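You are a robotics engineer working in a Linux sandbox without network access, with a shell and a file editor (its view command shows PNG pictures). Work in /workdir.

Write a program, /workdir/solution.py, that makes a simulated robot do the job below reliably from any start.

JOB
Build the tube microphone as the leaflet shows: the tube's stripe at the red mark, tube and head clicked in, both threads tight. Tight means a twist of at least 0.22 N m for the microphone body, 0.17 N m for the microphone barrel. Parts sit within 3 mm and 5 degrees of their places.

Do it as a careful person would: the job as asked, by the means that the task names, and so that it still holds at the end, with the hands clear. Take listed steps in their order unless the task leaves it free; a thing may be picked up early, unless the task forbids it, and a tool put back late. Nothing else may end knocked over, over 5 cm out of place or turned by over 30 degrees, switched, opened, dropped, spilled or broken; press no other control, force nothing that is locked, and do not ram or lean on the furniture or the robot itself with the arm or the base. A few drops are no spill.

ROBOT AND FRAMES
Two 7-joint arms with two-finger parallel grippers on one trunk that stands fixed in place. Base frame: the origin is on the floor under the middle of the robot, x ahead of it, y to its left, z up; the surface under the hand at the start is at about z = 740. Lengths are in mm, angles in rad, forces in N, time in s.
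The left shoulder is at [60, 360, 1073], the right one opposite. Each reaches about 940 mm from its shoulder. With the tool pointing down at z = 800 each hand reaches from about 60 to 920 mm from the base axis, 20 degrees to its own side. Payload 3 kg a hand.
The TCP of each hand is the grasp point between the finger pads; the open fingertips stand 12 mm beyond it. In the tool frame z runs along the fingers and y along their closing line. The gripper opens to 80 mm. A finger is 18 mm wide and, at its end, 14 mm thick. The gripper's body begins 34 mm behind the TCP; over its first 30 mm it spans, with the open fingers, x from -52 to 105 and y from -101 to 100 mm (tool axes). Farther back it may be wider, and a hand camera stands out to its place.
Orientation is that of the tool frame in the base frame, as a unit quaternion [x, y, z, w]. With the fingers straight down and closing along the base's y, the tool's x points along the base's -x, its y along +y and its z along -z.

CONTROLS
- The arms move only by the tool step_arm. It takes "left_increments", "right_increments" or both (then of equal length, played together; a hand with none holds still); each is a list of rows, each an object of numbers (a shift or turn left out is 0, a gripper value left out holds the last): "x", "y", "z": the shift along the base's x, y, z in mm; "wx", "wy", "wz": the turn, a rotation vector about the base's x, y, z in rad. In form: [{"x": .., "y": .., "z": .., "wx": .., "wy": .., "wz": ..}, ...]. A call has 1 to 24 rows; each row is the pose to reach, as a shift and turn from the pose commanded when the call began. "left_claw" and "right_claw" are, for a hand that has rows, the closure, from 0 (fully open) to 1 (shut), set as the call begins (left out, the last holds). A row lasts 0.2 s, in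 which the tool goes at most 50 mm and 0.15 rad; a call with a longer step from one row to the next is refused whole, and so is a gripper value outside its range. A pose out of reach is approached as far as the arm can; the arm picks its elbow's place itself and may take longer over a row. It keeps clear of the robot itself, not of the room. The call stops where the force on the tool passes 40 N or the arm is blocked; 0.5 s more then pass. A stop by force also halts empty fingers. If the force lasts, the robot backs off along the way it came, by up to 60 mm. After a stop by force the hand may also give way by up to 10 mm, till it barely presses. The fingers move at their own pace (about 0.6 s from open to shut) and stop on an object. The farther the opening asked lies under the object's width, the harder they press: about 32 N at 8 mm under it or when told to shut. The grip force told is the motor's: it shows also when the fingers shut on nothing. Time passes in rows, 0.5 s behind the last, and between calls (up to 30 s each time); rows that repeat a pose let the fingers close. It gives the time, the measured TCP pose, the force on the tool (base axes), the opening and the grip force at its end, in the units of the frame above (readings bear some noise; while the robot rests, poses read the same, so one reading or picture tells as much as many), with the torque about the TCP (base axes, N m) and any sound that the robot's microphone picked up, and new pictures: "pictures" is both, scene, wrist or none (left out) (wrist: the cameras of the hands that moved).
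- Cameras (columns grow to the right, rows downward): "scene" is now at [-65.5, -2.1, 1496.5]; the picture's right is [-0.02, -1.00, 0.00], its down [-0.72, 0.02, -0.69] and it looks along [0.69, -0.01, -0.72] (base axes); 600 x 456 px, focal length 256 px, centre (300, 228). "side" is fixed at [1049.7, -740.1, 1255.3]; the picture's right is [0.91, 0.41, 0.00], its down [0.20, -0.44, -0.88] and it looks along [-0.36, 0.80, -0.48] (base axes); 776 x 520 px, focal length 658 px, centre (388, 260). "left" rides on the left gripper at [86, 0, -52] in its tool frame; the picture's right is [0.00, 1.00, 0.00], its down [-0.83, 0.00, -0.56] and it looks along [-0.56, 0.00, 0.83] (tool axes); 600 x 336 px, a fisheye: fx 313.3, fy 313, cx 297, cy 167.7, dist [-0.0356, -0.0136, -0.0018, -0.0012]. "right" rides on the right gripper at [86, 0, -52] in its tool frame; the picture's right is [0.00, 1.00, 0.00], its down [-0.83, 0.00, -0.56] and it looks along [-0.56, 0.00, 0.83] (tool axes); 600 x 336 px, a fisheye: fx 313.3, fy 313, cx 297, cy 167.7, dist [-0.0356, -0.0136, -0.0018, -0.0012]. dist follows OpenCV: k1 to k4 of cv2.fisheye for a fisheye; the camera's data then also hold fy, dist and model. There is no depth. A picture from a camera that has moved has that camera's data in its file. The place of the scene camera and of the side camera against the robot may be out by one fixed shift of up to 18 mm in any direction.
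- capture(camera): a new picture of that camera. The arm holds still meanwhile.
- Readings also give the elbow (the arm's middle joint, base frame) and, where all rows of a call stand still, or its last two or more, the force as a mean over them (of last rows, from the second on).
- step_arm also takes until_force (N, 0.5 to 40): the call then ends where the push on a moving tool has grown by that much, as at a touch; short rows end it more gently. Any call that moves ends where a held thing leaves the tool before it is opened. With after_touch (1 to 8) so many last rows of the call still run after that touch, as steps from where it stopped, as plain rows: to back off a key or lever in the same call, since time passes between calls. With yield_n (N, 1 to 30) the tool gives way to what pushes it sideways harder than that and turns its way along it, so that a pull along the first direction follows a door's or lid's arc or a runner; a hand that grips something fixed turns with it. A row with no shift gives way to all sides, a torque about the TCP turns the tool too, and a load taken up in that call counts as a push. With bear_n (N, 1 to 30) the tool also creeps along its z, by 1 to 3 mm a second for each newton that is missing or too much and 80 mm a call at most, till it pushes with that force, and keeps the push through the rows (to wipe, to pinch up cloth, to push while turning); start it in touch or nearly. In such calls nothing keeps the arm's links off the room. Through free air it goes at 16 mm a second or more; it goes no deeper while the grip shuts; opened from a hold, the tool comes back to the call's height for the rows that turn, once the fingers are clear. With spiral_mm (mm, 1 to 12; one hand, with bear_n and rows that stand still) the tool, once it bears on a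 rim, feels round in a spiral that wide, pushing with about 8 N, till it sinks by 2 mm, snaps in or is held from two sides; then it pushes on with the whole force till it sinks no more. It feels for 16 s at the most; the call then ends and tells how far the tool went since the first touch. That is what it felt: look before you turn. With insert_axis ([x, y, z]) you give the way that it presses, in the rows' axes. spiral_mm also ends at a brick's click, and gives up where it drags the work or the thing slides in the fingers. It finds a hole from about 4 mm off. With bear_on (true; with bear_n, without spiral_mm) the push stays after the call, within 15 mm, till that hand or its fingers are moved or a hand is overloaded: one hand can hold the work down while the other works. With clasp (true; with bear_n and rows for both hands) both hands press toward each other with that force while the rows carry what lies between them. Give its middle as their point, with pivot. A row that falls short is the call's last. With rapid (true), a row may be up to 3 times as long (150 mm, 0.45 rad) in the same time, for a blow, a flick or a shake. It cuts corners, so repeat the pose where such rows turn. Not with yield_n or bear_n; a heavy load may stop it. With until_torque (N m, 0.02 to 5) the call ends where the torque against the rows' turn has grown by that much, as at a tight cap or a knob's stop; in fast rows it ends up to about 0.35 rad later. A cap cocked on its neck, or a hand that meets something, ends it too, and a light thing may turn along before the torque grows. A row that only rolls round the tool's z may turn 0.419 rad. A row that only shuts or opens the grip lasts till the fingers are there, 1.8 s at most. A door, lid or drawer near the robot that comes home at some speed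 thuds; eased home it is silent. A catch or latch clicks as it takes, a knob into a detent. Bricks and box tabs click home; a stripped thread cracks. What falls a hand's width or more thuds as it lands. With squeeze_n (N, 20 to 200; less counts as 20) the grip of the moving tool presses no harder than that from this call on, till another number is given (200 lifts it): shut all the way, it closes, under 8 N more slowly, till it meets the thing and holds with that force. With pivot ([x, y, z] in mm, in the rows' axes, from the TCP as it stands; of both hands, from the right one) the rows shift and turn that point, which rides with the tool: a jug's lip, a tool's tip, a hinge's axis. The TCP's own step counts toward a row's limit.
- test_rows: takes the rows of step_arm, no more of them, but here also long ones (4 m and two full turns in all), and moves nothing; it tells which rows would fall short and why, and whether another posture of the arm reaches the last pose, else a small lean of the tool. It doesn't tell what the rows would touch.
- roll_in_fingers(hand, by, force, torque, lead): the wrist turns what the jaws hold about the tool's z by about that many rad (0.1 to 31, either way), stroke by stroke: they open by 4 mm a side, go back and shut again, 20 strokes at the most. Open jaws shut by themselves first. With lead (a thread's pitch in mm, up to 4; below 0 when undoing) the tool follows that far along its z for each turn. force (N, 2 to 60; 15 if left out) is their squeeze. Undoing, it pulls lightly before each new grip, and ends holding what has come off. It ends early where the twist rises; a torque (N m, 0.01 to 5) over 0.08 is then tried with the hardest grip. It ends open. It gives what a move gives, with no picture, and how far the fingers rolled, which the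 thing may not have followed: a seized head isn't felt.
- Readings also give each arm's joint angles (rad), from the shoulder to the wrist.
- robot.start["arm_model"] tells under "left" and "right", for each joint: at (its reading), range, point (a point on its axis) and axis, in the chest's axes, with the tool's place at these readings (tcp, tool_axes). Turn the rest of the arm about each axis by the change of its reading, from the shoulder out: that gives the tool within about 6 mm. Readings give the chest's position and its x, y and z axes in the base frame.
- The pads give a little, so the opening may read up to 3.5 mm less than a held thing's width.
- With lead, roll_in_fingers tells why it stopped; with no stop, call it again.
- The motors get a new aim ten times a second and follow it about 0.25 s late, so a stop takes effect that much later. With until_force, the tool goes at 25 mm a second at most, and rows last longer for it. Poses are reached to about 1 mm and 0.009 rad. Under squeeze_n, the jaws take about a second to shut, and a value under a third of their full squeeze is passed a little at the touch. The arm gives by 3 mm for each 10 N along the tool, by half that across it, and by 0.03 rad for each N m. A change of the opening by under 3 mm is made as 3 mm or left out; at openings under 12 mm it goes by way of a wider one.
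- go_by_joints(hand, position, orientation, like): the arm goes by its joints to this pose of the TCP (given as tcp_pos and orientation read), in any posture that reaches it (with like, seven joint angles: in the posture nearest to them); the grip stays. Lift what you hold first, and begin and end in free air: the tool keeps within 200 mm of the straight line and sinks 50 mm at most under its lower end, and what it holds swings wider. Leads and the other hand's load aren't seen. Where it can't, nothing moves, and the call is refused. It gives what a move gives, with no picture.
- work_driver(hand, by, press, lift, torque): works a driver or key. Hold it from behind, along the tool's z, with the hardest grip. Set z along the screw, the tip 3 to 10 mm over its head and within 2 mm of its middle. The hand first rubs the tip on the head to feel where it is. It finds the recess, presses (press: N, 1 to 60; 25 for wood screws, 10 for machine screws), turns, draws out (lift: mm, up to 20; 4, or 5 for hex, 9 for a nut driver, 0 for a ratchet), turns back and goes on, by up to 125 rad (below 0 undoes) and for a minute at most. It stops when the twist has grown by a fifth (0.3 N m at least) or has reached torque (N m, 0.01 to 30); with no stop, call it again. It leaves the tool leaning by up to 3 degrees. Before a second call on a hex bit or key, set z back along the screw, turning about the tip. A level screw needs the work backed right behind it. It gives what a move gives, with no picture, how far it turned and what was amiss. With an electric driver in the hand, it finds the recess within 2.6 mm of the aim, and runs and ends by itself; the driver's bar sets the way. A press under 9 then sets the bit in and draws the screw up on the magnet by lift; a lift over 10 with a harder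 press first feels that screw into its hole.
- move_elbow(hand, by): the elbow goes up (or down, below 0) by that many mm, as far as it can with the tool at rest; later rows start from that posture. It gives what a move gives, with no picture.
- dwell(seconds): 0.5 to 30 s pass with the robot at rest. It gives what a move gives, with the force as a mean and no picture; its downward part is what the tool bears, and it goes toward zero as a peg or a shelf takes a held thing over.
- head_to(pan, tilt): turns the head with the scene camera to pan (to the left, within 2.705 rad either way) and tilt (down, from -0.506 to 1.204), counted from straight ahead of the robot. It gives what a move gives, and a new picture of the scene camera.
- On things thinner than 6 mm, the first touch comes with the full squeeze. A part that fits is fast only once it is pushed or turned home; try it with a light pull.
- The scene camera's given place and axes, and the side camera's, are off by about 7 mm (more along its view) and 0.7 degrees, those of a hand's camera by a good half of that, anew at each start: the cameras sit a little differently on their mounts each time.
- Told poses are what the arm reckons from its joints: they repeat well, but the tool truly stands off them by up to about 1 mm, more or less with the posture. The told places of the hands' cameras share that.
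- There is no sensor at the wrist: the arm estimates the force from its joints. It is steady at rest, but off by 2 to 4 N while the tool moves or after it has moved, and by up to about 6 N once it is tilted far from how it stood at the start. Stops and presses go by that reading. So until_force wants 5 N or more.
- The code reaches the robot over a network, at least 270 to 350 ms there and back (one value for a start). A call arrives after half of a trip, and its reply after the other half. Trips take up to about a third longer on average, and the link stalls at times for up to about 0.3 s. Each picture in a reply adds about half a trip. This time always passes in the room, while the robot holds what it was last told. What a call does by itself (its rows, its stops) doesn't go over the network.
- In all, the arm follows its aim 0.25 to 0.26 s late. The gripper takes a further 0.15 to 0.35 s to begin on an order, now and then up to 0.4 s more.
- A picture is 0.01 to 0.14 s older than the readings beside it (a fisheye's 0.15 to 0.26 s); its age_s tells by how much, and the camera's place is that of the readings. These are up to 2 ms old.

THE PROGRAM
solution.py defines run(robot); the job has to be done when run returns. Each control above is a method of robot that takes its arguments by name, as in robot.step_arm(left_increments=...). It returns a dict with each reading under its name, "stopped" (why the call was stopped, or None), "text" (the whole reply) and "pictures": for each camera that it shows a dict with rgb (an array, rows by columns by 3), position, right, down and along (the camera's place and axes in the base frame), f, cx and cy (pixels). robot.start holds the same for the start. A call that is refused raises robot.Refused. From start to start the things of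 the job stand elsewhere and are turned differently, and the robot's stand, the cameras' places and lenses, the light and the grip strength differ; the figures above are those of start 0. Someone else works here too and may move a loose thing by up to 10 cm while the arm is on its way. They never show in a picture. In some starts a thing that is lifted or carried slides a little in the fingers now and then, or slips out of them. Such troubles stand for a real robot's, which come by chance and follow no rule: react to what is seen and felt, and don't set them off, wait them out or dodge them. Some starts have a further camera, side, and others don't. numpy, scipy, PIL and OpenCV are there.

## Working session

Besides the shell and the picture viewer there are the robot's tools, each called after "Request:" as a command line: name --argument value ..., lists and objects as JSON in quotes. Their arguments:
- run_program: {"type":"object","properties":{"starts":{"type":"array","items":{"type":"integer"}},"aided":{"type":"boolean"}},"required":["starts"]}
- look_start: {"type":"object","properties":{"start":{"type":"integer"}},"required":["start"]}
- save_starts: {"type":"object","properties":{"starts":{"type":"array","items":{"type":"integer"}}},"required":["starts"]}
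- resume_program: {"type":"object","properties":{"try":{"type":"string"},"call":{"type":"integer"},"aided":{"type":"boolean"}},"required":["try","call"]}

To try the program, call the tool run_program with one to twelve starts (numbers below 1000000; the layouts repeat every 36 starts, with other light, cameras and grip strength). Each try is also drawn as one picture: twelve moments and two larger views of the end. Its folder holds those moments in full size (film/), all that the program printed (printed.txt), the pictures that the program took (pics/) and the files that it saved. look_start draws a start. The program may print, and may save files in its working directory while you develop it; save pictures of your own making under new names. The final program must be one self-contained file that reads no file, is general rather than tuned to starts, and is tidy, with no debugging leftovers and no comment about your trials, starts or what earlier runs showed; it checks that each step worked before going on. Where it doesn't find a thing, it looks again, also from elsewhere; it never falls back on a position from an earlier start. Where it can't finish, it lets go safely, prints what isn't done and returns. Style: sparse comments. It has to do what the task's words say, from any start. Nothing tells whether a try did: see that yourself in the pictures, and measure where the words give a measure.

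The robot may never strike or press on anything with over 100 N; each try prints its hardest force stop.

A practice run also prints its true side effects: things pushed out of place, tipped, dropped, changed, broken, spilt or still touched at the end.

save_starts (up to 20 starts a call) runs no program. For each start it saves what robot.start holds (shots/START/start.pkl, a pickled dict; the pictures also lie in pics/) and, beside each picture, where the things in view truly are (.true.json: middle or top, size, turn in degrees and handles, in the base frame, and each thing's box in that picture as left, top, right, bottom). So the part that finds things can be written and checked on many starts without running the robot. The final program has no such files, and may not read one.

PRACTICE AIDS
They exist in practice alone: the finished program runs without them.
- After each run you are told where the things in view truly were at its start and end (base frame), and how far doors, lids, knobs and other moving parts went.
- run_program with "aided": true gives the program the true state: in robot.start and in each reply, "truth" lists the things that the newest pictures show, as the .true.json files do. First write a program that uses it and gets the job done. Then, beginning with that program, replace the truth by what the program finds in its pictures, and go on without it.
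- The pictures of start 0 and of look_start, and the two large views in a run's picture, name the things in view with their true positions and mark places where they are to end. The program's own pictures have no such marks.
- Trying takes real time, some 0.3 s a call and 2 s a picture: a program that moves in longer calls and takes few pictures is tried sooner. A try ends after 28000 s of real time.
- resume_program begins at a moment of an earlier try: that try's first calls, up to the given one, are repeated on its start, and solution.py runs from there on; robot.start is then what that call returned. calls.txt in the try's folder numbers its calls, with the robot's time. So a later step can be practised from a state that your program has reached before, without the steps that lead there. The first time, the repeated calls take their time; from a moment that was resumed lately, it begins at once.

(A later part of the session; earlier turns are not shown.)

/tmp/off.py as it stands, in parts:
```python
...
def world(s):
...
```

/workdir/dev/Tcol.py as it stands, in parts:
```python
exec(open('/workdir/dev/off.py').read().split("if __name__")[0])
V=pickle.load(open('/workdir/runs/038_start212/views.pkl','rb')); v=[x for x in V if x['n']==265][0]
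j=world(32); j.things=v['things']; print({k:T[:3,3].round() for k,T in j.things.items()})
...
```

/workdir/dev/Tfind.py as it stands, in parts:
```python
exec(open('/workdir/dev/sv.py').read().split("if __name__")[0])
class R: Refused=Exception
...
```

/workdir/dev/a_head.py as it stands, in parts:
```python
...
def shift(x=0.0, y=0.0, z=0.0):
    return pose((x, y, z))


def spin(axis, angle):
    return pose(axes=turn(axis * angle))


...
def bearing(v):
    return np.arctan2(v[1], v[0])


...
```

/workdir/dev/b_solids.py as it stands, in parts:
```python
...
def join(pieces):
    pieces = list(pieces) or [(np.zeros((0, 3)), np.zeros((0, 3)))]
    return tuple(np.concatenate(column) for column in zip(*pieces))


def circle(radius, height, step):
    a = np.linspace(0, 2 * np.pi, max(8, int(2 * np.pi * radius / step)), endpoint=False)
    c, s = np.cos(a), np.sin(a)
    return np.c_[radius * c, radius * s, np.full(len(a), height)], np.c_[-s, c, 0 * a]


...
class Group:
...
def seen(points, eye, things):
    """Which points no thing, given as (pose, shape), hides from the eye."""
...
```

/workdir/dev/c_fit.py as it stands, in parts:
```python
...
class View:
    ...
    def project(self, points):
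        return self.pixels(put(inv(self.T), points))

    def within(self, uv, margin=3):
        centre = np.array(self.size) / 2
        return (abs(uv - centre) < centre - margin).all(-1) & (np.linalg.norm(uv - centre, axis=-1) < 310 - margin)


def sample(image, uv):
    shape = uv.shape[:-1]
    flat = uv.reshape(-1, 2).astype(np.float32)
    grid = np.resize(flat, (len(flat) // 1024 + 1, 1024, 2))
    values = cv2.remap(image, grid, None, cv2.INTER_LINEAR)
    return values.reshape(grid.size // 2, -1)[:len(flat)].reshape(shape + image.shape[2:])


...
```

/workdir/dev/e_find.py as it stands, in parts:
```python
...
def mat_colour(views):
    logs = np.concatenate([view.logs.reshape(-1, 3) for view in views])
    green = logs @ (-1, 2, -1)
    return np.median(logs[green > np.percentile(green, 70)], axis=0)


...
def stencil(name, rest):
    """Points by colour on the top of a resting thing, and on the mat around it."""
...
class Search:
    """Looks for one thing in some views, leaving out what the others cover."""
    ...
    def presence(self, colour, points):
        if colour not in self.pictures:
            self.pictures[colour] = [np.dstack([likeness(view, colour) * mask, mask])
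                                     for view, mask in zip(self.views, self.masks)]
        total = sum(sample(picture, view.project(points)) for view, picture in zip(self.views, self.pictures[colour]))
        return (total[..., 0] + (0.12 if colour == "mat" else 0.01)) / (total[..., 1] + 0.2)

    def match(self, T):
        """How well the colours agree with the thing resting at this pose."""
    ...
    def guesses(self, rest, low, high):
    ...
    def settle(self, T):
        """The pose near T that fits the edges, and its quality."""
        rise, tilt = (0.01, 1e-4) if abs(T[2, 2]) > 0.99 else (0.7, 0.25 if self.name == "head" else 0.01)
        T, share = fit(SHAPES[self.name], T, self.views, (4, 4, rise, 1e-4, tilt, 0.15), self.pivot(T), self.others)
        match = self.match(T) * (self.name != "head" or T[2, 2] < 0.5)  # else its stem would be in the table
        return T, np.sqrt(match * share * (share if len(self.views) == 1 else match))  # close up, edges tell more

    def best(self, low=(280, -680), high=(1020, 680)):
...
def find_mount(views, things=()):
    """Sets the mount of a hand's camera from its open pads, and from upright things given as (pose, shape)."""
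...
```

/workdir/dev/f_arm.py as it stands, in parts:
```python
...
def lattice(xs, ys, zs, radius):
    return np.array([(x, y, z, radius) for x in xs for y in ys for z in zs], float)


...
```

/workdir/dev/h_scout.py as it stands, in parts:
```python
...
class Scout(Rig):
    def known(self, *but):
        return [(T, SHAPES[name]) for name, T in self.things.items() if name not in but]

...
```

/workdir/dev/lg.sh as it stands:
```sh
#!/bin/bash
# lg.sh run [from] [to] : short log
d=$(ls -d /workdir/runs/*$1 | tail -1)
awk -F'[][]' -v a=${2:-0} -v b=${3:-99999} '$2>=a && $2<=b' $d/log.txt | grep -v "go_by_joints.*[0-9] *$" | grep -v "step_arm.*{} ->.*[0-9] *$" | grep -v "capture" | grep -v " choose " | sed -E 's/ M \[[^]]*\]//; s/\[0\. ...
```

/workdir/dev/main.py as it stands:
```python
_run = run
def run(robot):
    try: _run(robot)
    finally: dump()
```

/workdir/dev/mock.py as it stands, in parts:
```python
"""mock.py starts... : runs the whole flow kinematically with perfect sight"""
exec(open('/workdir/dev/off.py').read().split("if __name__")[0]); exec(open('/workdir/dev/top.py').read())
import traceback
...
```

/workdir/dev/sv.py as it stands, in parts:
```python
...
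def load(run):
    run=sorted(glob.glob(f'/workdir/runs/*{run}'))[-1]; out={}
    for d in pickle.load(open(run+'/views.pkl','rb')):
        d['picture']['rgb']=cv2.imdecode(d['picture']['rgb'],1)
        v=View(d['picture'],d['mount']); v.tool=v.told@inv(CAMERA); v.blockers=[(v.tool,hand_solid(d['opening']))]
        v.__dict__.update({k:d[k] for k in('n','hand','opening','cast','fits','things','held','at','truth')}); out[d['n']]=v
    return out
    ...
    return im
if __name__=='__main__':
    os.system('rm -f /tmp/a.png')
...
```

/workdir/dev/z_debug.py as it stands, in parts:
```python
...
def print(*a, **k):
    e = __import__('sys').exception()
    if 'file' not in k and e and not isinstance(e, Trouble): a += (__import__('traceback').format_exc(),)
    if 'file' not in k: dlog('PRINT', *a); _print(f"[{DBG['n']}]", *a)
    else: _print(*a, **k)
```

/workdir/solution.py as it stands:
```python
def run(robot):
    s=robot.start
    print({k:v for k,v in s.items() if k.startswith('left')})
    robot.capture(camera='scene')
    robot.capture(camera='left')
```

View /tmp/a.png

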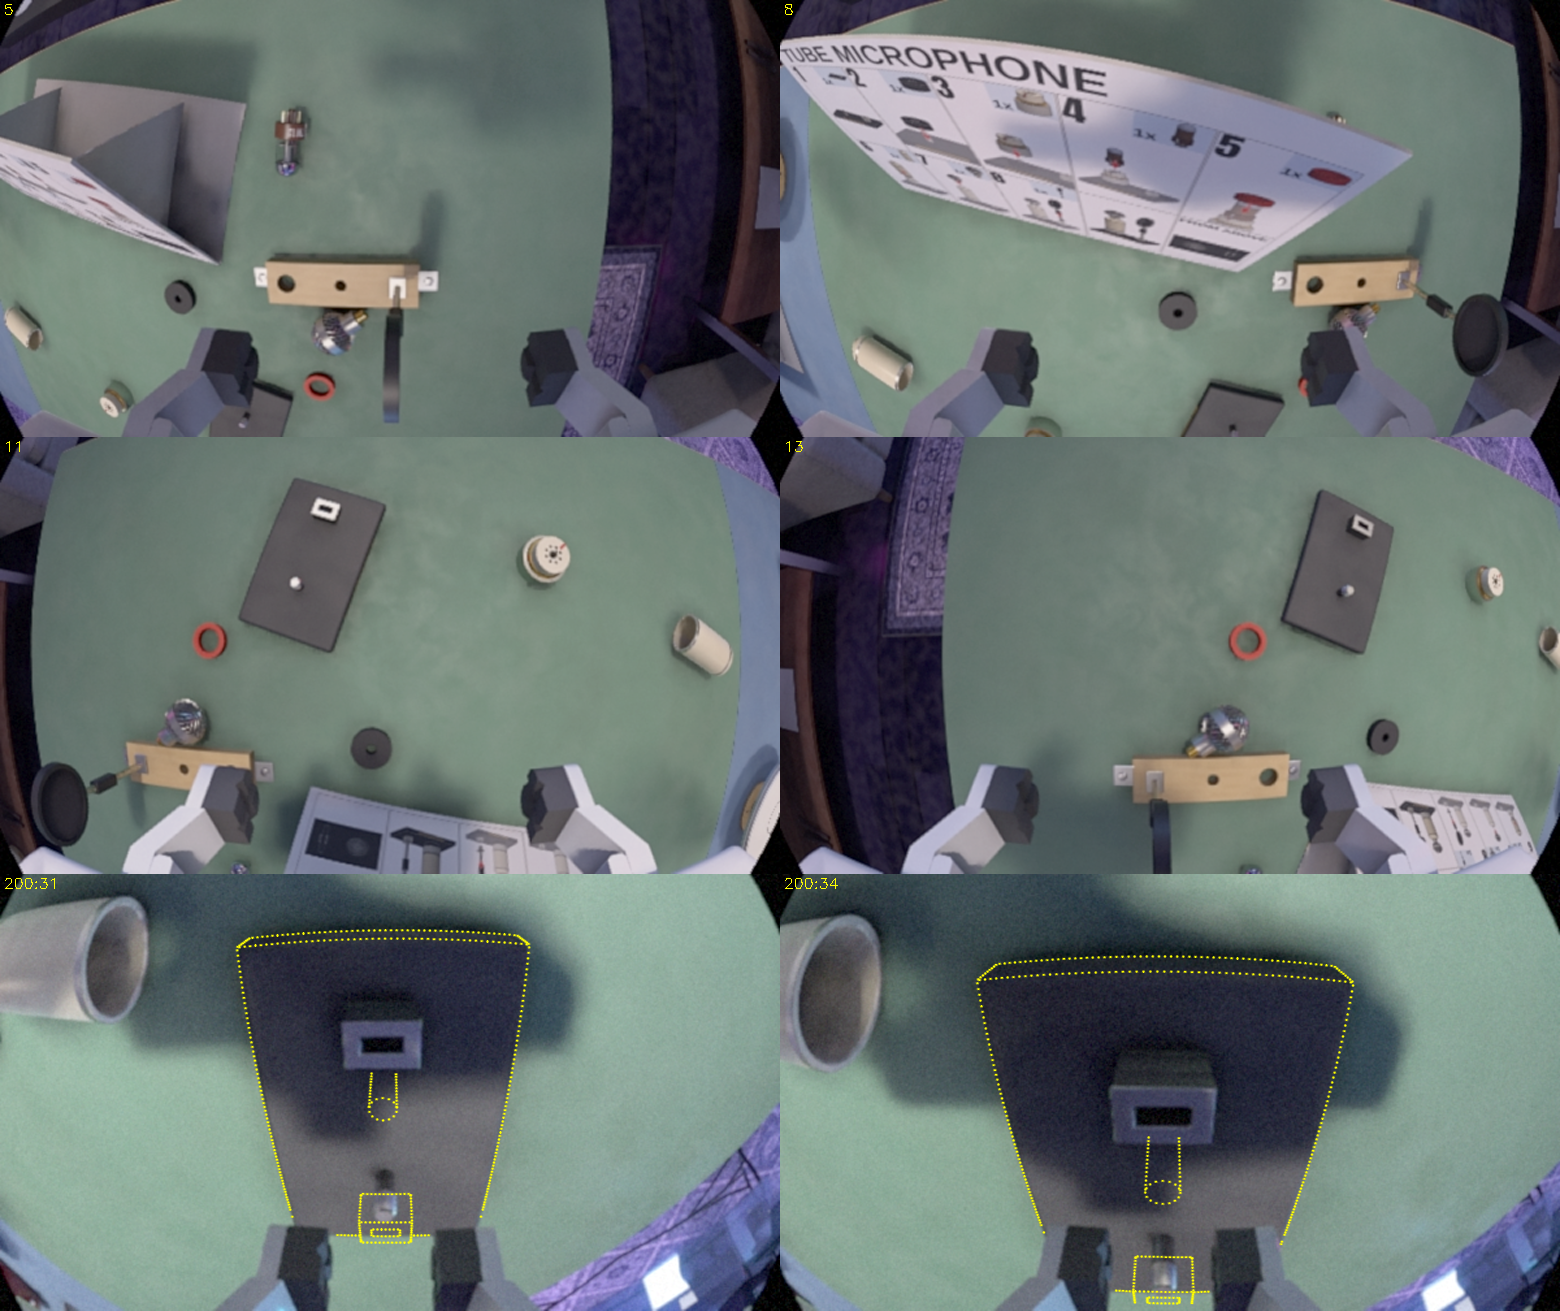

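```bash
cd /workdir/dev; ls -d ../runs/*/views.pkl | wc -l; ls ../runs/*/survey.pkl | wc -l; cat > Tcolour.py <<'EOF'
exec(open('/workdir/dev/sv.py').read().split("if __name__")[0]); exec(open('/workdir/dev/off.py').read().split("if __name__")[0].split('\n',1)[1])
def sets():
    for f in sorted(glob.glob('/workdir/runs/*/views.pkl')):
        d=os.path.dirname(f)
        if glob.glob(d+'/cp_*_foot.pkl'): yield os.path.basename(d)
def survey(run):
    V=list(load(run).values())[:8]; V={h:[v for v in V if v.hand==h] for h in HANDS}
    for h in HANDS:
        c=mat_colour(V[h]); find_mount(V[h])
        for v in V[h]: v.cast=c
    return V['left']+V['right']
if __name__=='__main__':
  for run in sets():
    s=int(run.split('start')[1]); W=world(s%36); V=survey(run); out=[]
    for name,colour,pts in (('rack','wood',lattice((-40,-20,20,40),(-15,15),(20,),0)[:,:3]),('foot','black',lattice((-65,0,20),(-35,35),(19,),0)[:,:3]),('foot','steel',lattice((47,58),(-10,10),(38,),0)[:,:3]),('ring','red',circle(16.5,12,8)[0])):
        for h in HANDS:
            t=[]
            for v in V:
                if v.hand==h:
                    P=put(W.things[name],pts); uv=v.project(P); ok=v.within(uv)&seen(P,v.eye,[*W.known(name),*v.blockers])
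                    t+=list((sample(v.logs,uv)[ok]-v.cast)@TONES)
            out.append(' '.join(f'{x:5.2f}' for x in np.median(t,0)) if len(t)>2 else ' '*17)
    print(run[-8:],' | '.join(out),flush=True)
EOF
python3 Tcolour.py
```

```text
43
10
start108  0.35  0.39 -0.07 |  0.27  0.40 -0.09 | -0.35  0.23  0.10 | -0.38  0.24  0.09 |  0.40  0.21  0.28 | -0.04  0.22  0.22 | -0.01  0.94  0.03 | -0.39  1.03 -0.02
start109  0.30  0.39 -0.08 |  0.25  0.40 -0.10 | -0.34  0.24  0.10 | -0.41  0.24  0.09 |  0.37  0.24  0.21 |  0.36  0.22  0.26 | -0.22  1.02  0.00 | -0.31  0.94 -0.02
start110  0.30  0.39 -0.09 |  0.27  0.40 -0.11 | -0.41  0.24  0.08 | -0.41  0.24  0.07 |  0.04  0.23  0.17 |  0.08  0.23  0.17 | -0.17  0.96  0.01 | -0.17  1.00 -0.01
start111  0.29  0.39 -0.10 |  0.28  0.40 -0.09 | -0.49  0.24  0.08 | -0.49  0.23  0.07 | -0.19  0.23  0.12 |  0.18  0.24  0.27 | -0.20  0.80 -0.01 | -0.40  0.80 -0.01
start112  0.24  0.39 -0.10 |  0.25  0.40 -0.10 | -0.36  0.25  0.09 | -0.45  0.24  0.10 |  0.50  0.23  0.23 | -0.09  0.23  0.25 | -0.20  1.00 -0.00 | -0.18  0.79 -0.02
start113  0.31  0.40 -0.08 |  0.26  0.39 -0.08 | -0.47  0.24  0.09 | -0.49  0.24  0.09 |  0.13  0.24  0.23 |  0.02  0.23  0.18 | -0.23  0.83 -0.00 | -0.36  1.06 -0.02
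start144  0.36  0.39 -0.07 |  0.24  0.40 -0.10 | -0.30  0.23  0.10 | -0.43  0.24  0.08 |  0.37  0.22  0.22 |  0.25  0.23  0.25 | -0.08  0.98  0.01 | -0.24  1.00 -0.02
start145  0.31  0.39 -0.08 |  0.27  0.40 -0.10 | -0.32  0.24  0.09 | -0.40  0.24  0.09 |  0.41  0.23  0.20 |  0.22  0.23  0.23 | -0.18  1.03 -0.01 | -0.29  0.84 -0.02
start147  0.31  0.39 -0.08 |  0.29  0.41 -0.09 | -0.49  0.24  0.07 | -0.43  0.24  0.08 | -0.11  0.22  0.14 |  0.21  0.25  0.26 | -0.22  0.96 -0.01 | -0.42  1.00 -0.01
start148  0.34  0.39 -0.08 |  0.26  0.39 -0.09 | -0.33  0.23  0.09 | -0.43  0.24  0.09 |  0.57  0.23  0.22 | -0.04  0.24  0.24 | -0.10  1.01  0.00 | -0.28  0.88 -0.04
start150  0.31  0.39 -0.09 |  0.29  0.39 -0.09 | -0.91  0.23  0.07 | -0.37  0.25  0.09 |  0.19  0.24  0.18 |  0.10  0.25  0.15 | -0.23  1.05 -0.02 | -0.46  0.94 -0.01
start151  0.26  0.40 -0.11 |  0.23  0.40 -0.11 | -0.37  0.24  0.08 | -0.39  0.24  0.08 |  0.24  0.24  0.19 |  0.31  0.24  0.26 | -0.21  1.04 -0.01 | -0.19  0.85 -0.01
start152  0.36  0.40 -0.09 |  0.26  0.40 -0.10 | -0.45  0.24  0.08 | -0.42  0.24  0.09 |  0.26  0.22  0.25 |  0.34  0.25  0.19 | -0.15  0.93 -0.02 | -0.33  1.06 -0.01
start153  0.36  0.39 -0.08 |  0.26  0.40 -0.11 | -0.34  0.23  0.09 | -0.38  0.24  0.08 |  0.29  0.22  0.27 |  0.34  0.21  0.30 | -0.12  0.87 -0.00 | -0.12  0.98  0.01
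start153  0.31  0.39 -0.08 |                   |  0.02  0.03  0.03 | -0.49  0.23  0.08 |  0.08 -0.00  0.02 | -0.01  0.02  0.01 | -0.19  0.93 -0.00 | -0.07  1.18  0.02
start192  0.28  0.40 -0.10 |  0.25  0.39 -0.09 | -0.56  0.24  0.09 | -0.47  0.24  0.08 | -0.08  0.23  0.20 |  0.42  0.22  0.22 | -0.33  1.05 -0.03 | -0.78  1.04 -0.03
start195  0.30  0.39 -0.08 |  0.25  0.40 -0.11 | -0.46  0.24  0.08 | -0.57  0.23  0.08 |  0.29  0.21  0.20 | -0.20  0.22  0.17 | -0.15  0.85 -0.01 | -0.41  0.97 -0.04
start196  0.30  0.39 -0.09 |  0.26  0.40 -0.10 | -0.42  0.24  0.08 | -0.38  0.24  0.09 | -0.07  0.24  0.23 |  0.66  0.22  0.27 | -0.27  1.02  0.00 | -0.29  0.87 -0.01
start199  0.25  0.39 -0.09 |  0.24  0.40 -0.11 | -0.37  0.24  0.09 | -0.36  0.24  0.08 |  0.10  0.24  0.24 |  0.18  0.23  0.27 | -0.31  0.96 -0.01 | -0.41  0.96 -0.05
start200  0.26  0.40 -0.08 |  0.27  0.40 -0.10 | -0.37  0.24  0.09 | -0.39  0.24  0.09 |  0.19  0.23  0.22 | -0.04  0.24  0.24 | -0.21  0.94 -0.00 | -0.39  0.97 -0.05
start201  0.31  0.39 -0.10 |  0.27  0.40 -0.10 | -0.32  0.24  0.09 | -0.30  0.23  0.11 | -0.03  0.22  0.16 |  0.21  0.21  0.27 | -0.15  0.95  0.00 | -0.16  0.93 -0.02
start202  0.29  0.40 -0.09 |  0.29  0.39 -0.08 | -0.52  0.23  0.08 | -0.39  0.24  0.09 |  0.19  0.24  0.23 |  0.19  0.22  0.25 | -0.28  0.84 -0.02 | -0.25  1.00  0.01
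start204  0.38  0.37 -0.06 |  0.28  0.40 -0.08 | -0.40  0.24  0.07 | -0.37  0.24  0.09 | -0.22  0.25  0.10 |  0.39  0.24  0.19 | -0.16  0.53 -0.00 | -0.42  1.03 -0.04
start206  0.29  0.39 -0.08 |  0.28  0.39 -0.08 | -0.35  0.24  0.09 | -0.44  0.24  0.09 |  0.36  0.24  0.19 | -0.32  0.22  0.20 | -0.11  0.83  0.00 | -0.26  0.55 -0.01
start209  0.30  0.40 -0.09 |  0.14  0.39 -0.08 | -0.48  0.24  0.08 | -0.81  0.24  0.06 | -0.07  0.22  0.19 | -0.12  0.24  0.21 | -0.14  0.96 -0.00 | -0.29  1.02 -0.02
start212  0.30  0.40 -0.10 |  0.22  0.41 -0.12 | -0.40  0.24  0.08 | -0.47  0.23  0.09 |  0.53  0.23  0.23 |  0.04  0.24  0.26 | -0.27  1.01 -0.00 | -0.33  0.87 -0.02
start215  0.22  0.39 -0.10 |  0.28  0.39 -0.11 | -0.47  0.25  0.08 | -0.41  0.23  0.08 |  0.02  0.24  0.19 |  0.34  0.23  0.23 | -0.18  0.94 -0.00 | -0.28  0.96 -0.04
```

```bash
cd /workdir/dev; cat > Tdbg.py <<'EOF'
exec(open('/workdir/dev/Tcolour.py').read().split("\nif __name__=='__main__':\n  for run")[0])
V=survey('038_start212'); W=world(32)
T,q=Search('leaflet',V,[]).best(); others=[(T,SHAPES['leaflet'])]
S=Search('rack',V,others)
for sc,T in S.guesses(UPRIGHT,(280,-680),(1020,680)):
    R,q=S.settle(T); print(round(sc,2),T[:3,3],np.degrees(bearing(T[:,0])).round(),'->',R[:3,3],np.degrees(bearing(R[:,0])).round(),round(q,2),round(S.match(R),2))
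R,q=S.settle(W.things['rack']); print(R[:3,3],np.degrees(bearing(R[:,0])).round(),q,S.match(R), W.things['rack'][:3,3])
base=shift(*R[:2,3],TABLE)
for c,p in stencil('rack',inv(base)@R).items(): print(c,len(p),S.presence(c,put(base,p)).round(1))
EOF
python3 Tdbg.py
```

```text
0.57 [588. 228. 740.] 97.0 -> [588.88 235.94 740.  ] 88.0 0.25 0.49
0.53 [592. 316. 740.] 135.0 -> [592.13 316.48 740.  ] 130.0 0.25 0.5
0.52 [608. 228. 740.] -128.0 -> [601.38 223.54 740.  ] -124.0 0.26 0.51
0.52 [580. 300. 740.] -98.0 -> [589.86 299.81 740.  ] -90.0 0.27 0.52
[590.3  270.46 740.  ] -90.0 0.37790971366981563 0.5348592 [590. 270. 740.]
steel 25 [0.5 0.3 0.4 0.7 0.4 0.6 0.6 0.6 0.7 0.7 0.6 0.6 0.6 0.3 0.4 0.7 0.6 0.6 0.6 0.3 0.7 0.4 0.4 0.5 0.4]
wood 40 [0.9 0.9 0.9 0.9 0.9 0.9 0.8 1.  0.9 0.9 0.3 0.9 0.5 0.9 0.5 0.8 0.3 0.9 0.9 0.9 0.9 0.9 0.8 0.6 0.9 0.9 0.9 0.9 0.9 1.  0.9 0.6 0.9 0.9 0.9 0.9 0.9 0.9 0.5 0.9]
mat 40 [0.  0.4 0.4 0.  0.4 0.4 0.3 0.4 0.3 0.8 0.6 0.6 0.  0.6 0.4 0.3 0.6 0.3 0.  0.  0.6 0.3 0.1 0.  0.1 0.6 0.4 0.2 0.3 0.5 0.2 0.4 0.4 0.4 0.7 0.3 0.1 0.2 0.1 0.8]
```

```bash
cd /workdir/dev; cat > Tdbg.py <<'EOF'
exec(open('/workdir/dev/Tcolour.py').read().split("\nif __name__=='__main__':\n  for run")[0])
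FEAT=Group(*SHAPES['foot'].solids[2:])
for run in list(sets())[int(sys.argv[1])::2]:
    if run[:3] not in('020','022','038'): continue
    s=int(run.split('start')[1]); W=world(s%36); V=survey(run); out=[]
    for name in('foot','rack'):
      S=Search(name,V,W.known(name,'shield') if name=='foot' else [(W.things['leaflet'],SHAPES['leaflet'])])
      for a in (0,np.pi):
        T=W.things[name]@spin(Z,a); R,q=S.settle(T); sh=fit(SHAPES[name],R,V,(.5,.5,.01,1e-4,1e-4,1e-3),others=S.others)[1]
        f=fit(FEAT,R,V,(.5,.5,.01,1e-4,1e-4,1e-3),others=S.others)[1] if name=='foot' else fit(SHAPES['shield'],R@RACKED,V,STANDING)[1]
        out.append(f'q{q:.2f} m{S.match(R):.2f} s{sh:.2f} f{f:.2f}')
    print(s,' | '.join(out),flush=True)
EOF
export OMP_NUM_THREADS=1; (python3 Tdbg.py 0 & python3 Tdbg.py 1; wait) | sort
```

```text
108 q0.57 m0.76 s0.57 f0.57 | q0.51 m0.79 s0.41 f0.04 | q0.39 m0.52 s0.56 f0.64 | q0.17 m0.24 s0.51 f0.18
109 q0.62 m0.78 s0.63 f0.74 | q0.51 m0.78 s0.42 f0.04 | q0.48 m0.60 s0.66 f0.68 | q0.18 m0.24 s0.58 f0.20Traceback (most recent call last):
  File "/workdir/dev/Tdbg.py", line 5, in <module>
    s=int(run.split('start')[1]); W=world(s%36); V=survey(run); out=[]
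                                    ~~~~~^^^^^^
  File "<string>", line 5, in world
TypeError: 'numpy.ndarray' object is not callable
Traceback (most recent call last):
  File "/workdir/dev/Tdbg.py", line 5, in <module>
    s=int(run.split('start')[1]); W=world(s%36); V=survey(run); out=[]
                                    ~~~~~^^^^^^
  File "<string>", line 5, in world
TypeError: 'numpy.ndarray' object is not callable
```

```bash
cd /workdir/dev; sed -i 's/\bR,q=/Q,q=/; s/,R,V/,Q,V/g; s/R@RACKED/Q@RACKED/; s/match(R)/match(Q)/' Tdbg.py; export OMP_NUM_THREADS=1; (python3 Tdbg.py 0 & python3 Tdbg.py 1; wait) | sort
```

```text
108 q0.57 m0.76 s0.57 f0.57 | q0.51 m0.79 s0.41 f0.04 | q0.39 m0.52 s0.56 f0.64 | q0.17 m0.24 s0.51 f0.18
109 q0.62 m0.78 s0.63 f0.74 | q0.51 m0.78 s0.42 f0.04 | q0.48 m0.60 s0.66 f0.68 | q0.18 m0.24 s0.58 f0.20
110 q0.54 m0.77 s0.50 f0.45 | q0.47 m0.76 s0.38 f0.13 | q0.40 m0.59 s0.44 f0.49 | q0.16 m0.25 s0.40 f0.11
111 q0.60 m0.77 s0.60 f0.56 | q0.56 m0.81 s0.48 f0.08 | q0.46 m0.60 s0.60 f0.61 | q0.18 m0.24 s0.54 f0.16
112 q0.58 m0.77 s0.56 f0.65 | q0.51 m0.81 s0.39 f0.10 | q0.44 m0.57 s0.61 f0.60 | q0.18 m0.24 s0.56 f0.18
144 q0.67 m0.78 s0.73 f0.80 | q0.58 m0.83 s0.49 f0.04 | q0.47 m0.55 s0.74 f0.71 | q0.19 m0.22 s0.69 f0.20
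147 q0.65 m0.77 s0.71 f0.70 | q0.59 m0.79 s0.56 f0.11 | q0.51 m0.62 s0.69 f0.66 | q0.19 m0.25 s0.62 f0.18
150 q0.53 m0.77 s0.49 f0.46 | q0.46 m0.74 s0.38 f0.09 | q0.46 m0.67 s0.47 f0.55 | q0.21 m0.31 s0.42 f0.12
152 q0.58 m0.76 s0.58 f0.65 | q0.52 m0.79 s0.42 f0.10 | q0.45 m0.60 s0.57 f0.59 | q0.17 m0.24 s0.52 f0.18
195 q0.58 m0.78 s0.57 f0.59 | q0.50 m0.76 s0.44 f0.12 | q0.34 m0.54 s0.42 f0.46 | q0.16 m0.26 s0.39 f0.13
199 q0.61 m0.78 s0.61 f0.64 | q0.52 m0.80 s0.42 f0.05 | q0.49 m0.57 s0.76 f0.73 | q0.19 m0.23 s0.71 f0.18
201 q0.56 m0.74 s0.57 f0.62 | q0.50 m0.79 s0.42 f0.12 | q0.41 m0.57 s0.54 f0.63 | q0.16 m0.23 s0.48 f0.15
204 q0.58 m0.76 s0.57 f0.71 | q0.47 m0.75 s0.39 f0.08 | q0.40 m0.57 s0.50 f0.51 | q0.16 m0.24 s0.45 f0.17
209 q0.54 m0.72 s0.55 f0.63 | q0.46 m0.72 s0.41 f0.14 | q0.52 m0.61 s0.73 f0.65 | q0.19 m0.23 s0.66 f0.17
215 q0.63 m0.81 s0.61 f0.63 | q0.53 m0.81 s0.43 f0.08 | q0.44 m0.55 s0.65 f0.62 | q0.18 m0.24 s0.58 f0.12Traceback (most recent call last):
  File "/workdir/dev/Tdbg.py", line 7, in <module>
    S=Search(name,V,W.known(name,'shield') if name=='foot' else [(W.things['leaflet'],SHAPES['leaflet'])])
                                                                  ~~~~~~~~^^^^^^^^^^^
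KeyError: 'leaflet'
```

```bash
cd /workdir/dev; grep -E "PRINT|foot_course|DONE|nudge|put_down|hand_over|REFUSED" ../runs/038_start195/log.txt | cut -c1-220 | head -12; W=190 ./lg.sh 038_start195 28 125 | grep -v "fit group" | head -70; W=190 ./lg.sh 038_start195 195 220
```

```text
[30]    foot_course [837.84 240.97 740.  ] hd -99 tilt 0 -> [(5, 11, '[707.01 168.44 740.  ] hd -23 tilt 0'), (5, 6, '[703.18  82.57 740.  ] hd 18 tilt 0')]
[73]    foot_course [703.23 172.91 739.76] hd -13 tilt 0 -> []
[73] DONE foot True TRUE foot [703.0, 175.0, 762.0] yaw -13.0 tilt 0 z [740.0, 785.0]
[100]    put_down right 
[133] DONE washer True TRUE washer [674.0, 182.0, 766.0] yaw -131.0 tilt 0 z [759.0, 773.0]
[162]    put_down right 
[203] DONE body True TRUE body [671.0, 182.0, 797.0] yaw -46.0 tilt 0 z [773.0, 821.0]
[218] PRINT Trouble with the tube: there is no room to set the tube down.
[218] PRINT Trouble with the tube: there is no room for both hands at the tube.
[218] PRINT Trouble with the tube: there is no room for both hands at the tube.
[236] PRINT Trouble with the tube: there is no room for both hands at the tube.
[238] PRINT Trouble with the tube: there is no room for both hands at the tube.
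[30] best tube q 0.47 [522.8 310.04 758.1 ] hd 178 tilt 96
[30] spot tube True [522.69 310.83 757.86] hd 178 tilt 96
[30] CHECKPOINT foot
[30] foot_course [837.84 240.97 740. ] hd -99 tilt 0 -> [(5, 11, '[707.01 168.44 740. ] hd -23 tilt 0'), (5, 6, '[703.18 82.57 740. ] hd 18 tilt 0')]
[31] t110 step_arm left {'left_claw': 0.68} -> [506.2 311.7 866.7] F [ 1.2 0.6 -0.1] w 25.8 0.0 
[36] sight_work [834.99 237.36 739.53] hd -99 tilt 0 TRUE foot [836.0, 240.0, 762.0] yaw -99.0 tilt 0 z [740.0, 785.0]
[39] sight_work [835.37 236.96 739.74] hd -99 tilt 0 TRUE foot [836.0, 240.0, 762.0] yaw -99.0 tilt 0 z [740.0, 785.0]
[43] t129 step_arm left [ 0. 0. -25. 0. 0. 0.] {'until_force': 12} -> [840.8 267. 773.5] F [-0.1 -1. 0.2] w 25.8 0.0 
[44] t131 step_arm left {'left_claw': 1.0} -> [840.6 266.9 773.4] F [-1.9 0. 1.3] w 9.5 43.9 
[57] t148 step_arm left {'left_claw': 0.68} -> [676.6 179.5 772.8] F [ 0.1 -1. 0.8] w 26.5 0.0 
[59] sight_work [703.16 173.05 739.68] hd -13 tilt 0 TRUE foot [703.0, 175.0, 762.0] yaw -13.0 tilt 0 z [740.0, 785.0]
[61] sight_work [703.35 172.97 739.75] hd -13 tilt 0 TRUE foot [703.0, 175.0, 762.0] yaw -13.0 tilt 0 z [740.0, 785.0]
[64] sight_work [703.71 172.9 740.09] hd -13 tilt 0 TRUE foot [703.0, 175.0, 762.0] yaw -13.0 tilt 0 z [740.0, 785.0]
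[68] t173 step_arm left [ 0. 0. -25. 0. 0. 0.] {'until_force': 12} -> [675.1 179.9 773. ] F [ 0.8 0.6 -0.6] w 26.5 0.1 
[69] t174 step_arm left {'left_claw': 1.0} -> [675.1 180.4 772.7] F [ 0.8 1.8 -1. ] w 9.5 44.4 
[71] t178 step_arm left {'left_claw': 0.68} -> [675.1 180.4 772.7] F [ 0.9 0.2 -0.7] w 25.5 0.0 
[73] sight_work [703.23 172.91 739.76] hd -13 tilt 0 TRUE foot [703.0, 175.0, 762.0] yaw -13.0 tilt 0 z [740.0, 785.0]
[73] foot_course [703.23 172.91 739.76] hd -13 tilt 0 -> []
[73] DONE foot True TRUE foot [703.0, 175.0, 762.0] yaw -13.0 tilt 0 z [740.0, 785.0]
[73] CHECKPOINT washer
[77] t191 step_arm right {'right_claw': 0.26} -> [ 400.1 -520.1 1129.8] F [ 0.1 0.3 -1. ] w 59.0 0.0 
[81] spot washer True [854.77 -20.2 740. ] hd 0 tilt 0
[84] best washer q 0.40 [854.77 -20.38 740. ] hd 0 tilt 0
[84] spot washer True [854.72 -20.31 740. ] hd 0 tilt 0
[88] t210 step_arm right [ 11.58 3.1 -21.94 0. 0. 0. ] {'until_force': 12} -> [855.8 -20.8 756.6] F [-1. -1.6 3.4] w 59.0 0.3 
[89] t212 step_arm right {'right_claw': 0.61} -> [855.7 -20.7 756.5] F [-0.9 -1.2 1.9] w 41.2 43.5 
[91] fit washer <lambda> 0.71 at [854.01 -20.98 764.5 ] moved [-1.21 -0.08 -0.48] [-0. -0. -0.]
[91] has_swung right False washer at [ 1.27 0.25 16.16] z [ 0.48 -0. -0.88] TRUE washer [854.0, -21.0, 772.0] yaw -85.0 tilt 1 z [764.0, 779.0]
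[98] t228 step_arm right [ 0. 0. -15. 0. 0. 0.] {'until_force': 6} -> [ 530.1 -301.9 755.9] F [-1.5 -0.4 0.4] w 41.2 44.4 stopped in row 5 (right hand): felt; 
[99] t229 step_arm right {'right_claw': 0.28} -> [ 530.1 -301.9 756. ] F [-1.6 -0.4 0.3] w 57.2 0.1 
[100] put_down right 
[105] t240 step_arm left {'left_claw': 0.26} -> [ 400.6 520. 1130.1] F [ 1.7 0.5 -0.7] w 58.5 0.1 
[108] spot washer True [ 528.96 -301.02 740. ] hd -135 tilt 0
[111] spot washer True [ 528.68 -301.22 740. ] hd -135 tilt 0
[115] t256 step_arm left [ -2.81 -10.5 -22.51 0. 0. 0. ] {'until_force': 12} -> [ 529.7 -301.8 756.3] F [ 0.7 1. -0.6] w 58.5 0.0 
[116] t258 step_arm left {'left_claw': 0.61} -> [ 529.7 -301.7 756.1] F [ 0.9 1.2 -0.2] w 40.5 43.9 
[122] fit washer <lambda> 0.86 at [675.58 178.55 814.23] moved [-2.46 -0.09 0.68] [-0. 0. 0.]
[122] has_swung left False washer at [-2.22 -1.17 15.54] z [-0.43 -0. -0.9 ] TRUE washer [676.0, 181.0, 821.0] yaw -131.0 tilt 1 z [813.0, 828.0]
[122] sight_work [703.58 172.89 740.3 ] hd -13 tilt 0 TRUE foot [703.0, 175.0, 762.0] yaw -13.0 tilt 0 z [740.0, 785.0]
[124] fit washer <lambda> 0.84 at [673.28 180.3 796.57] moved [ 0.15 -0.08 -0.09] [-0. 0. 0.]
[124] has_swung left False washer at [-2.11 -1.02 15.53] z [-0.43 -0. -0.9 ] TRUE washer [674.0, 182.0, 803.0] yaw -131.0 tilt 1 z [796.0, 811.0]
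[124] sight_work [704.5 172.67 740.42] hd -13 tilt 0 TRUE foot [703.0, 175.0, 762.0] yaw -13.0 tilt 0 z [740.0, 785.0]
[196] t532 step_arm left {'squeeze_n': 25, 'left_claw': 1.0} -> [671.8 180.1 795.4] F [ 2.5 -2.8 0.4] w 51.5 21.7 
[201] t539 step_arm left {'left_claw': 0.16} -> [672. 179.6 795.5] F [-0.6 -0.9 -0.4] w 67.8 0.1 
[201] tighten left True [0.0, 0.0, 0.03, -0.11, -0.16, 0.31, 0.43, 0.4, 0.46]
[203] fit group <lambda> 0.78 at [699.77 173.68 740.28] moved [-2.7 -0.63 0.28] [-0. -0. -0.23]
[203] sight_work [699.77 173.68 740.28] hd -13 tilt 0 TRUE foot [701.0, 175.0, 762.0] yaw -13.0 tilt 0 z [740.0, 785.0]
[203] fit body <genexpr> 0.68 at [670.23 180.2 773.13] moved [-0.17 -0.49 -0.16] [-0.21 0.14 0. ]
[203] fit body <genexpr> 0.66 at [670.09 180.36 773.66] moved [-0.31 -0.33 -3.62] [-0.28 0.1 0. ]
[203] fit body <genexpr> 0.45 at [669.62 181.31 776.45] moved [-0.78 0.62 -4.83] [-0.44 -0.18 -0. ]
[203] stands_at body -0.2 TRUE body [671.0, 182.0, 797.0] yaw -46.0 tilt 0 z [773.0, 821.0]
[203] fit body find_mark 0.68 at [670.24 180.18 773.09] moved [ 0. -0.02 -0.03] [-0. 0. 0.]
[203] fit body find_mark 0.76 at [670.24 180.19 773.21] moved [0.01 0.01 0.12] [-0. 0. -0.74]
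[203] DONE body True TRUE body [671.0, 182.0, 797.0] yaw -46.0 tilt 0 z [773.0, 821.0]
[203] CHECKPOINT tube
[204] t546 step_arm left {'left_claw': 0.46} -> [671.6 179.7 855. ] F [ 1.2 -0.3 -1.8] w 42.8 0.1 
[208] spot tube True [522. 310.67 757.46] hd 178 tilt 96
[211] spot tube True [524.1 310.61 757.31] hd 178 tilt 96
[215] t562 step_arm left [ 0.04 0. -25. 0. 0. 0. ] {'until_force': 12} -> [484.9 312. 756.1] F [-0.6 -2.7 -0.1] w 42.8 0.0 
[216] t563 step_arm left {'left_claw': 0.81} -> [485.1 312.1 756. ] F [-0.6 -2.5 -0.1] w 24.5 43.2 
[218] fit tube <lambda> 0.00 at [523.77 310.1 782.49] moved [0. 0. 0.] [0. 0. 0.]
[218] has_swung left True tube at [ 2.45 0.07 41.26] z [ 0.6 0. -0.8] TRUE tube [501.0, 313.0, 780.0] yaw -90.0 tilt 96 z [757.0, 804.0]
[218] PRINT Trouble with the tube: there is no room to set the tube down.
[218] PRINT Trouble with the tube: there is no room for both hands at the tube.
[218] PRINT Trouble with the tube: there is no room for both hands at the tube.
```

```bash
cd /workdir/dev; ls -la; wc -l [a-z]_*.py; cat build.sh
```

```text
total 288
drwxr-xr-x 4 agent agent  4096 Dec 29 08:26 .
drwxr-xr-x 9 agent agent  4096 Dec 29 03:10 ..
-rw-r--r-- 1 agent agent   288 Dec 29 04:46 ED.py
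-rw-r--r-- 1 agent agent   636 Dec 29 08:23 Tcol.py
-rw-r--r-- 1 agent agent  1337 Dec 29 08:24 Tcolour.py
-rw-r--r-- 1 agent agent   838 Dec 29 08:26 Tdbg.py
-rw-r--r-- 1 agent agent   913 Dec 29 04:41 Tfind.py
-rw-r--r-- 1 agent agent  1193 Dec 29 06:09 Tload.py
-rw-r--r-- 1 agent agent   794 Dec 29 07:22 Tput.py
-rw-r--r-- 1 agent agent   858 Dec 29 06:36 Tring.py
-rw-r--r-- 1 agent agent   879 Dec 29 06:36 Tslide.py
-rw-r--r-- 1 agent agent  1054 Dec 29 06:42 Tstand.py
-rw-r--r-- 1 agent agent   318 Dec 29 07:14 Ttop.py
-rw-r--r-- 1 agent agent   625 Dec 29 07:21 Ttube.py
-rw-r--r-- 1 agent agent  1985 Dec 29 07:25 a_head.py
-rwxr-xr-x 1 agent agent   204 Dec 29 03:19 all.sh
-rw-r--r-- 1 agent agent  5637 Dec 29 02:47 b_solids.py
-rw-r--r-- 1 agent agent  1977 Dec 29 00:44 base0.py
-rwxr-xr-x 1 agent agent   242 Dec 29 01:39 build.sh
-rw-r--r-- 1 agent agent  8319 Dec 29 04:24 c_fit.py
-rw-r--r-- 1 agent agent  3975 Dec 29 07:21 d_parts.py
-rw-r--r-- 1 agent agent  4210 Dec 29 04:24 dv.py
-rw-r--r-- 1 agent agent  8898 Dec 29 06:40 e_find.py
-rw-r--r-- 1 agent agent  1290 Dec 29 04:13 ev.py
-rw-r--r-- 1 agent agent  5828 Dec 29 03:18 f_arm.py
-rw-r--r-- 1 agent agent 11676 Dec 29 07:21 g_rig.py
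-rw-r--r-- 1 agent agent  7186 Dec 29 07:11 h_scout.py
-rw-r--r-- 1 agent agent  1912 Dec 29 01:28 headings.pkl
-rw-r--r-- 1 agent agent 17374 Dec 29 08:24 i_hands.py
-rw-r--r-- 1 agent agent  7511 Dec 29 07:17 j_site.py
-rw-r--r-- 1 agent agent 15206 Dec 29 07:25 k_build.py
-rw-r--r-- 1 agent agent  1264 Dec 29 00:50 kin0.py
-rwxr-xr-x 1 agent agent   427 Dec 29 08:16 lg.sh
-rw-r--r-- 1 agent agent    68 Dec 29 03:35 main.py
-rw-r--r-- 1 agent agent   776 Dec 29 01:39 main_a.py
-rw-r--r-- 1 agent agent   957 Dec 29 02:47 main_b.py
-rw-r--r-- 1 agent agent  2558 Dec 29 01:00 main_close.py
-rw-r--r-- 1 agent agent    68 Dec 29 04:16 main_full.py
-rw-r--r-- 1 agent agent  1549 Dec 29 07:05 main_r.py
-rw-r--r-- 1 agent agent   858 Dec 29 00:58 main_survey.py
-rw-r--r-- 1 agent agent   884 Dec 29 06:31 main_x.py
-rw-r--r-- 1 agent agent  5521 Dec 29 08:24 mock.py
-rw-r--r-- 1 agent agent   660 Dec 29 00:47 mont.py
-rw-r--r-- 1 agent agent  1793 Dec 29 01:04 mounts.pkl
-rw-r--r-- 1 agent agent  1399 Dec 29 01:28 off.py
drwxr-xr-x 2 agent agent  4096 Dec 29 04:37 old
drwxr-xr-x 2 agent agent  4096 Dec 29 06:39 old2
-rwxr-xr-x 1 agent agent   130 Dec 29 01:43 resume.sh
-rw-r--r-- 1 agent agent  1680 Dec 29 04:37 sv.py
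-rw-r--r-- 1 agent agent  1243 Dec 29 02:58 top.py
-rw-r--r-- 1 agent agent   278 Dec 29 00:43 truth.py
-rw-r--r-- 1 agent agent  6580 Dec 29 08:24 z_debug.py
    98 a_head.py
   162 b_solids.py
   175 c_fit.py
    64 d_parts.py
   162 e_find.py
   117 f_arm.py
   224 g_rig.py
   148 h_scout.py
   321 i_hands.py
   145 j_site.py
   309 k_build.py
   103 z_debug.py
  2028 total
#!/bin/bash
# usage: build.sh main.py   (with debug layer);  build.sh  (final)
cd /workdir
if [ -n "$1" ]; then cat dev/[a-y]_*.py dev/z_debug.py "$@" > solution.py; else cat dev/[a-y]_*.py > solution.py; fi
python3 -m py_compile solution.py
```

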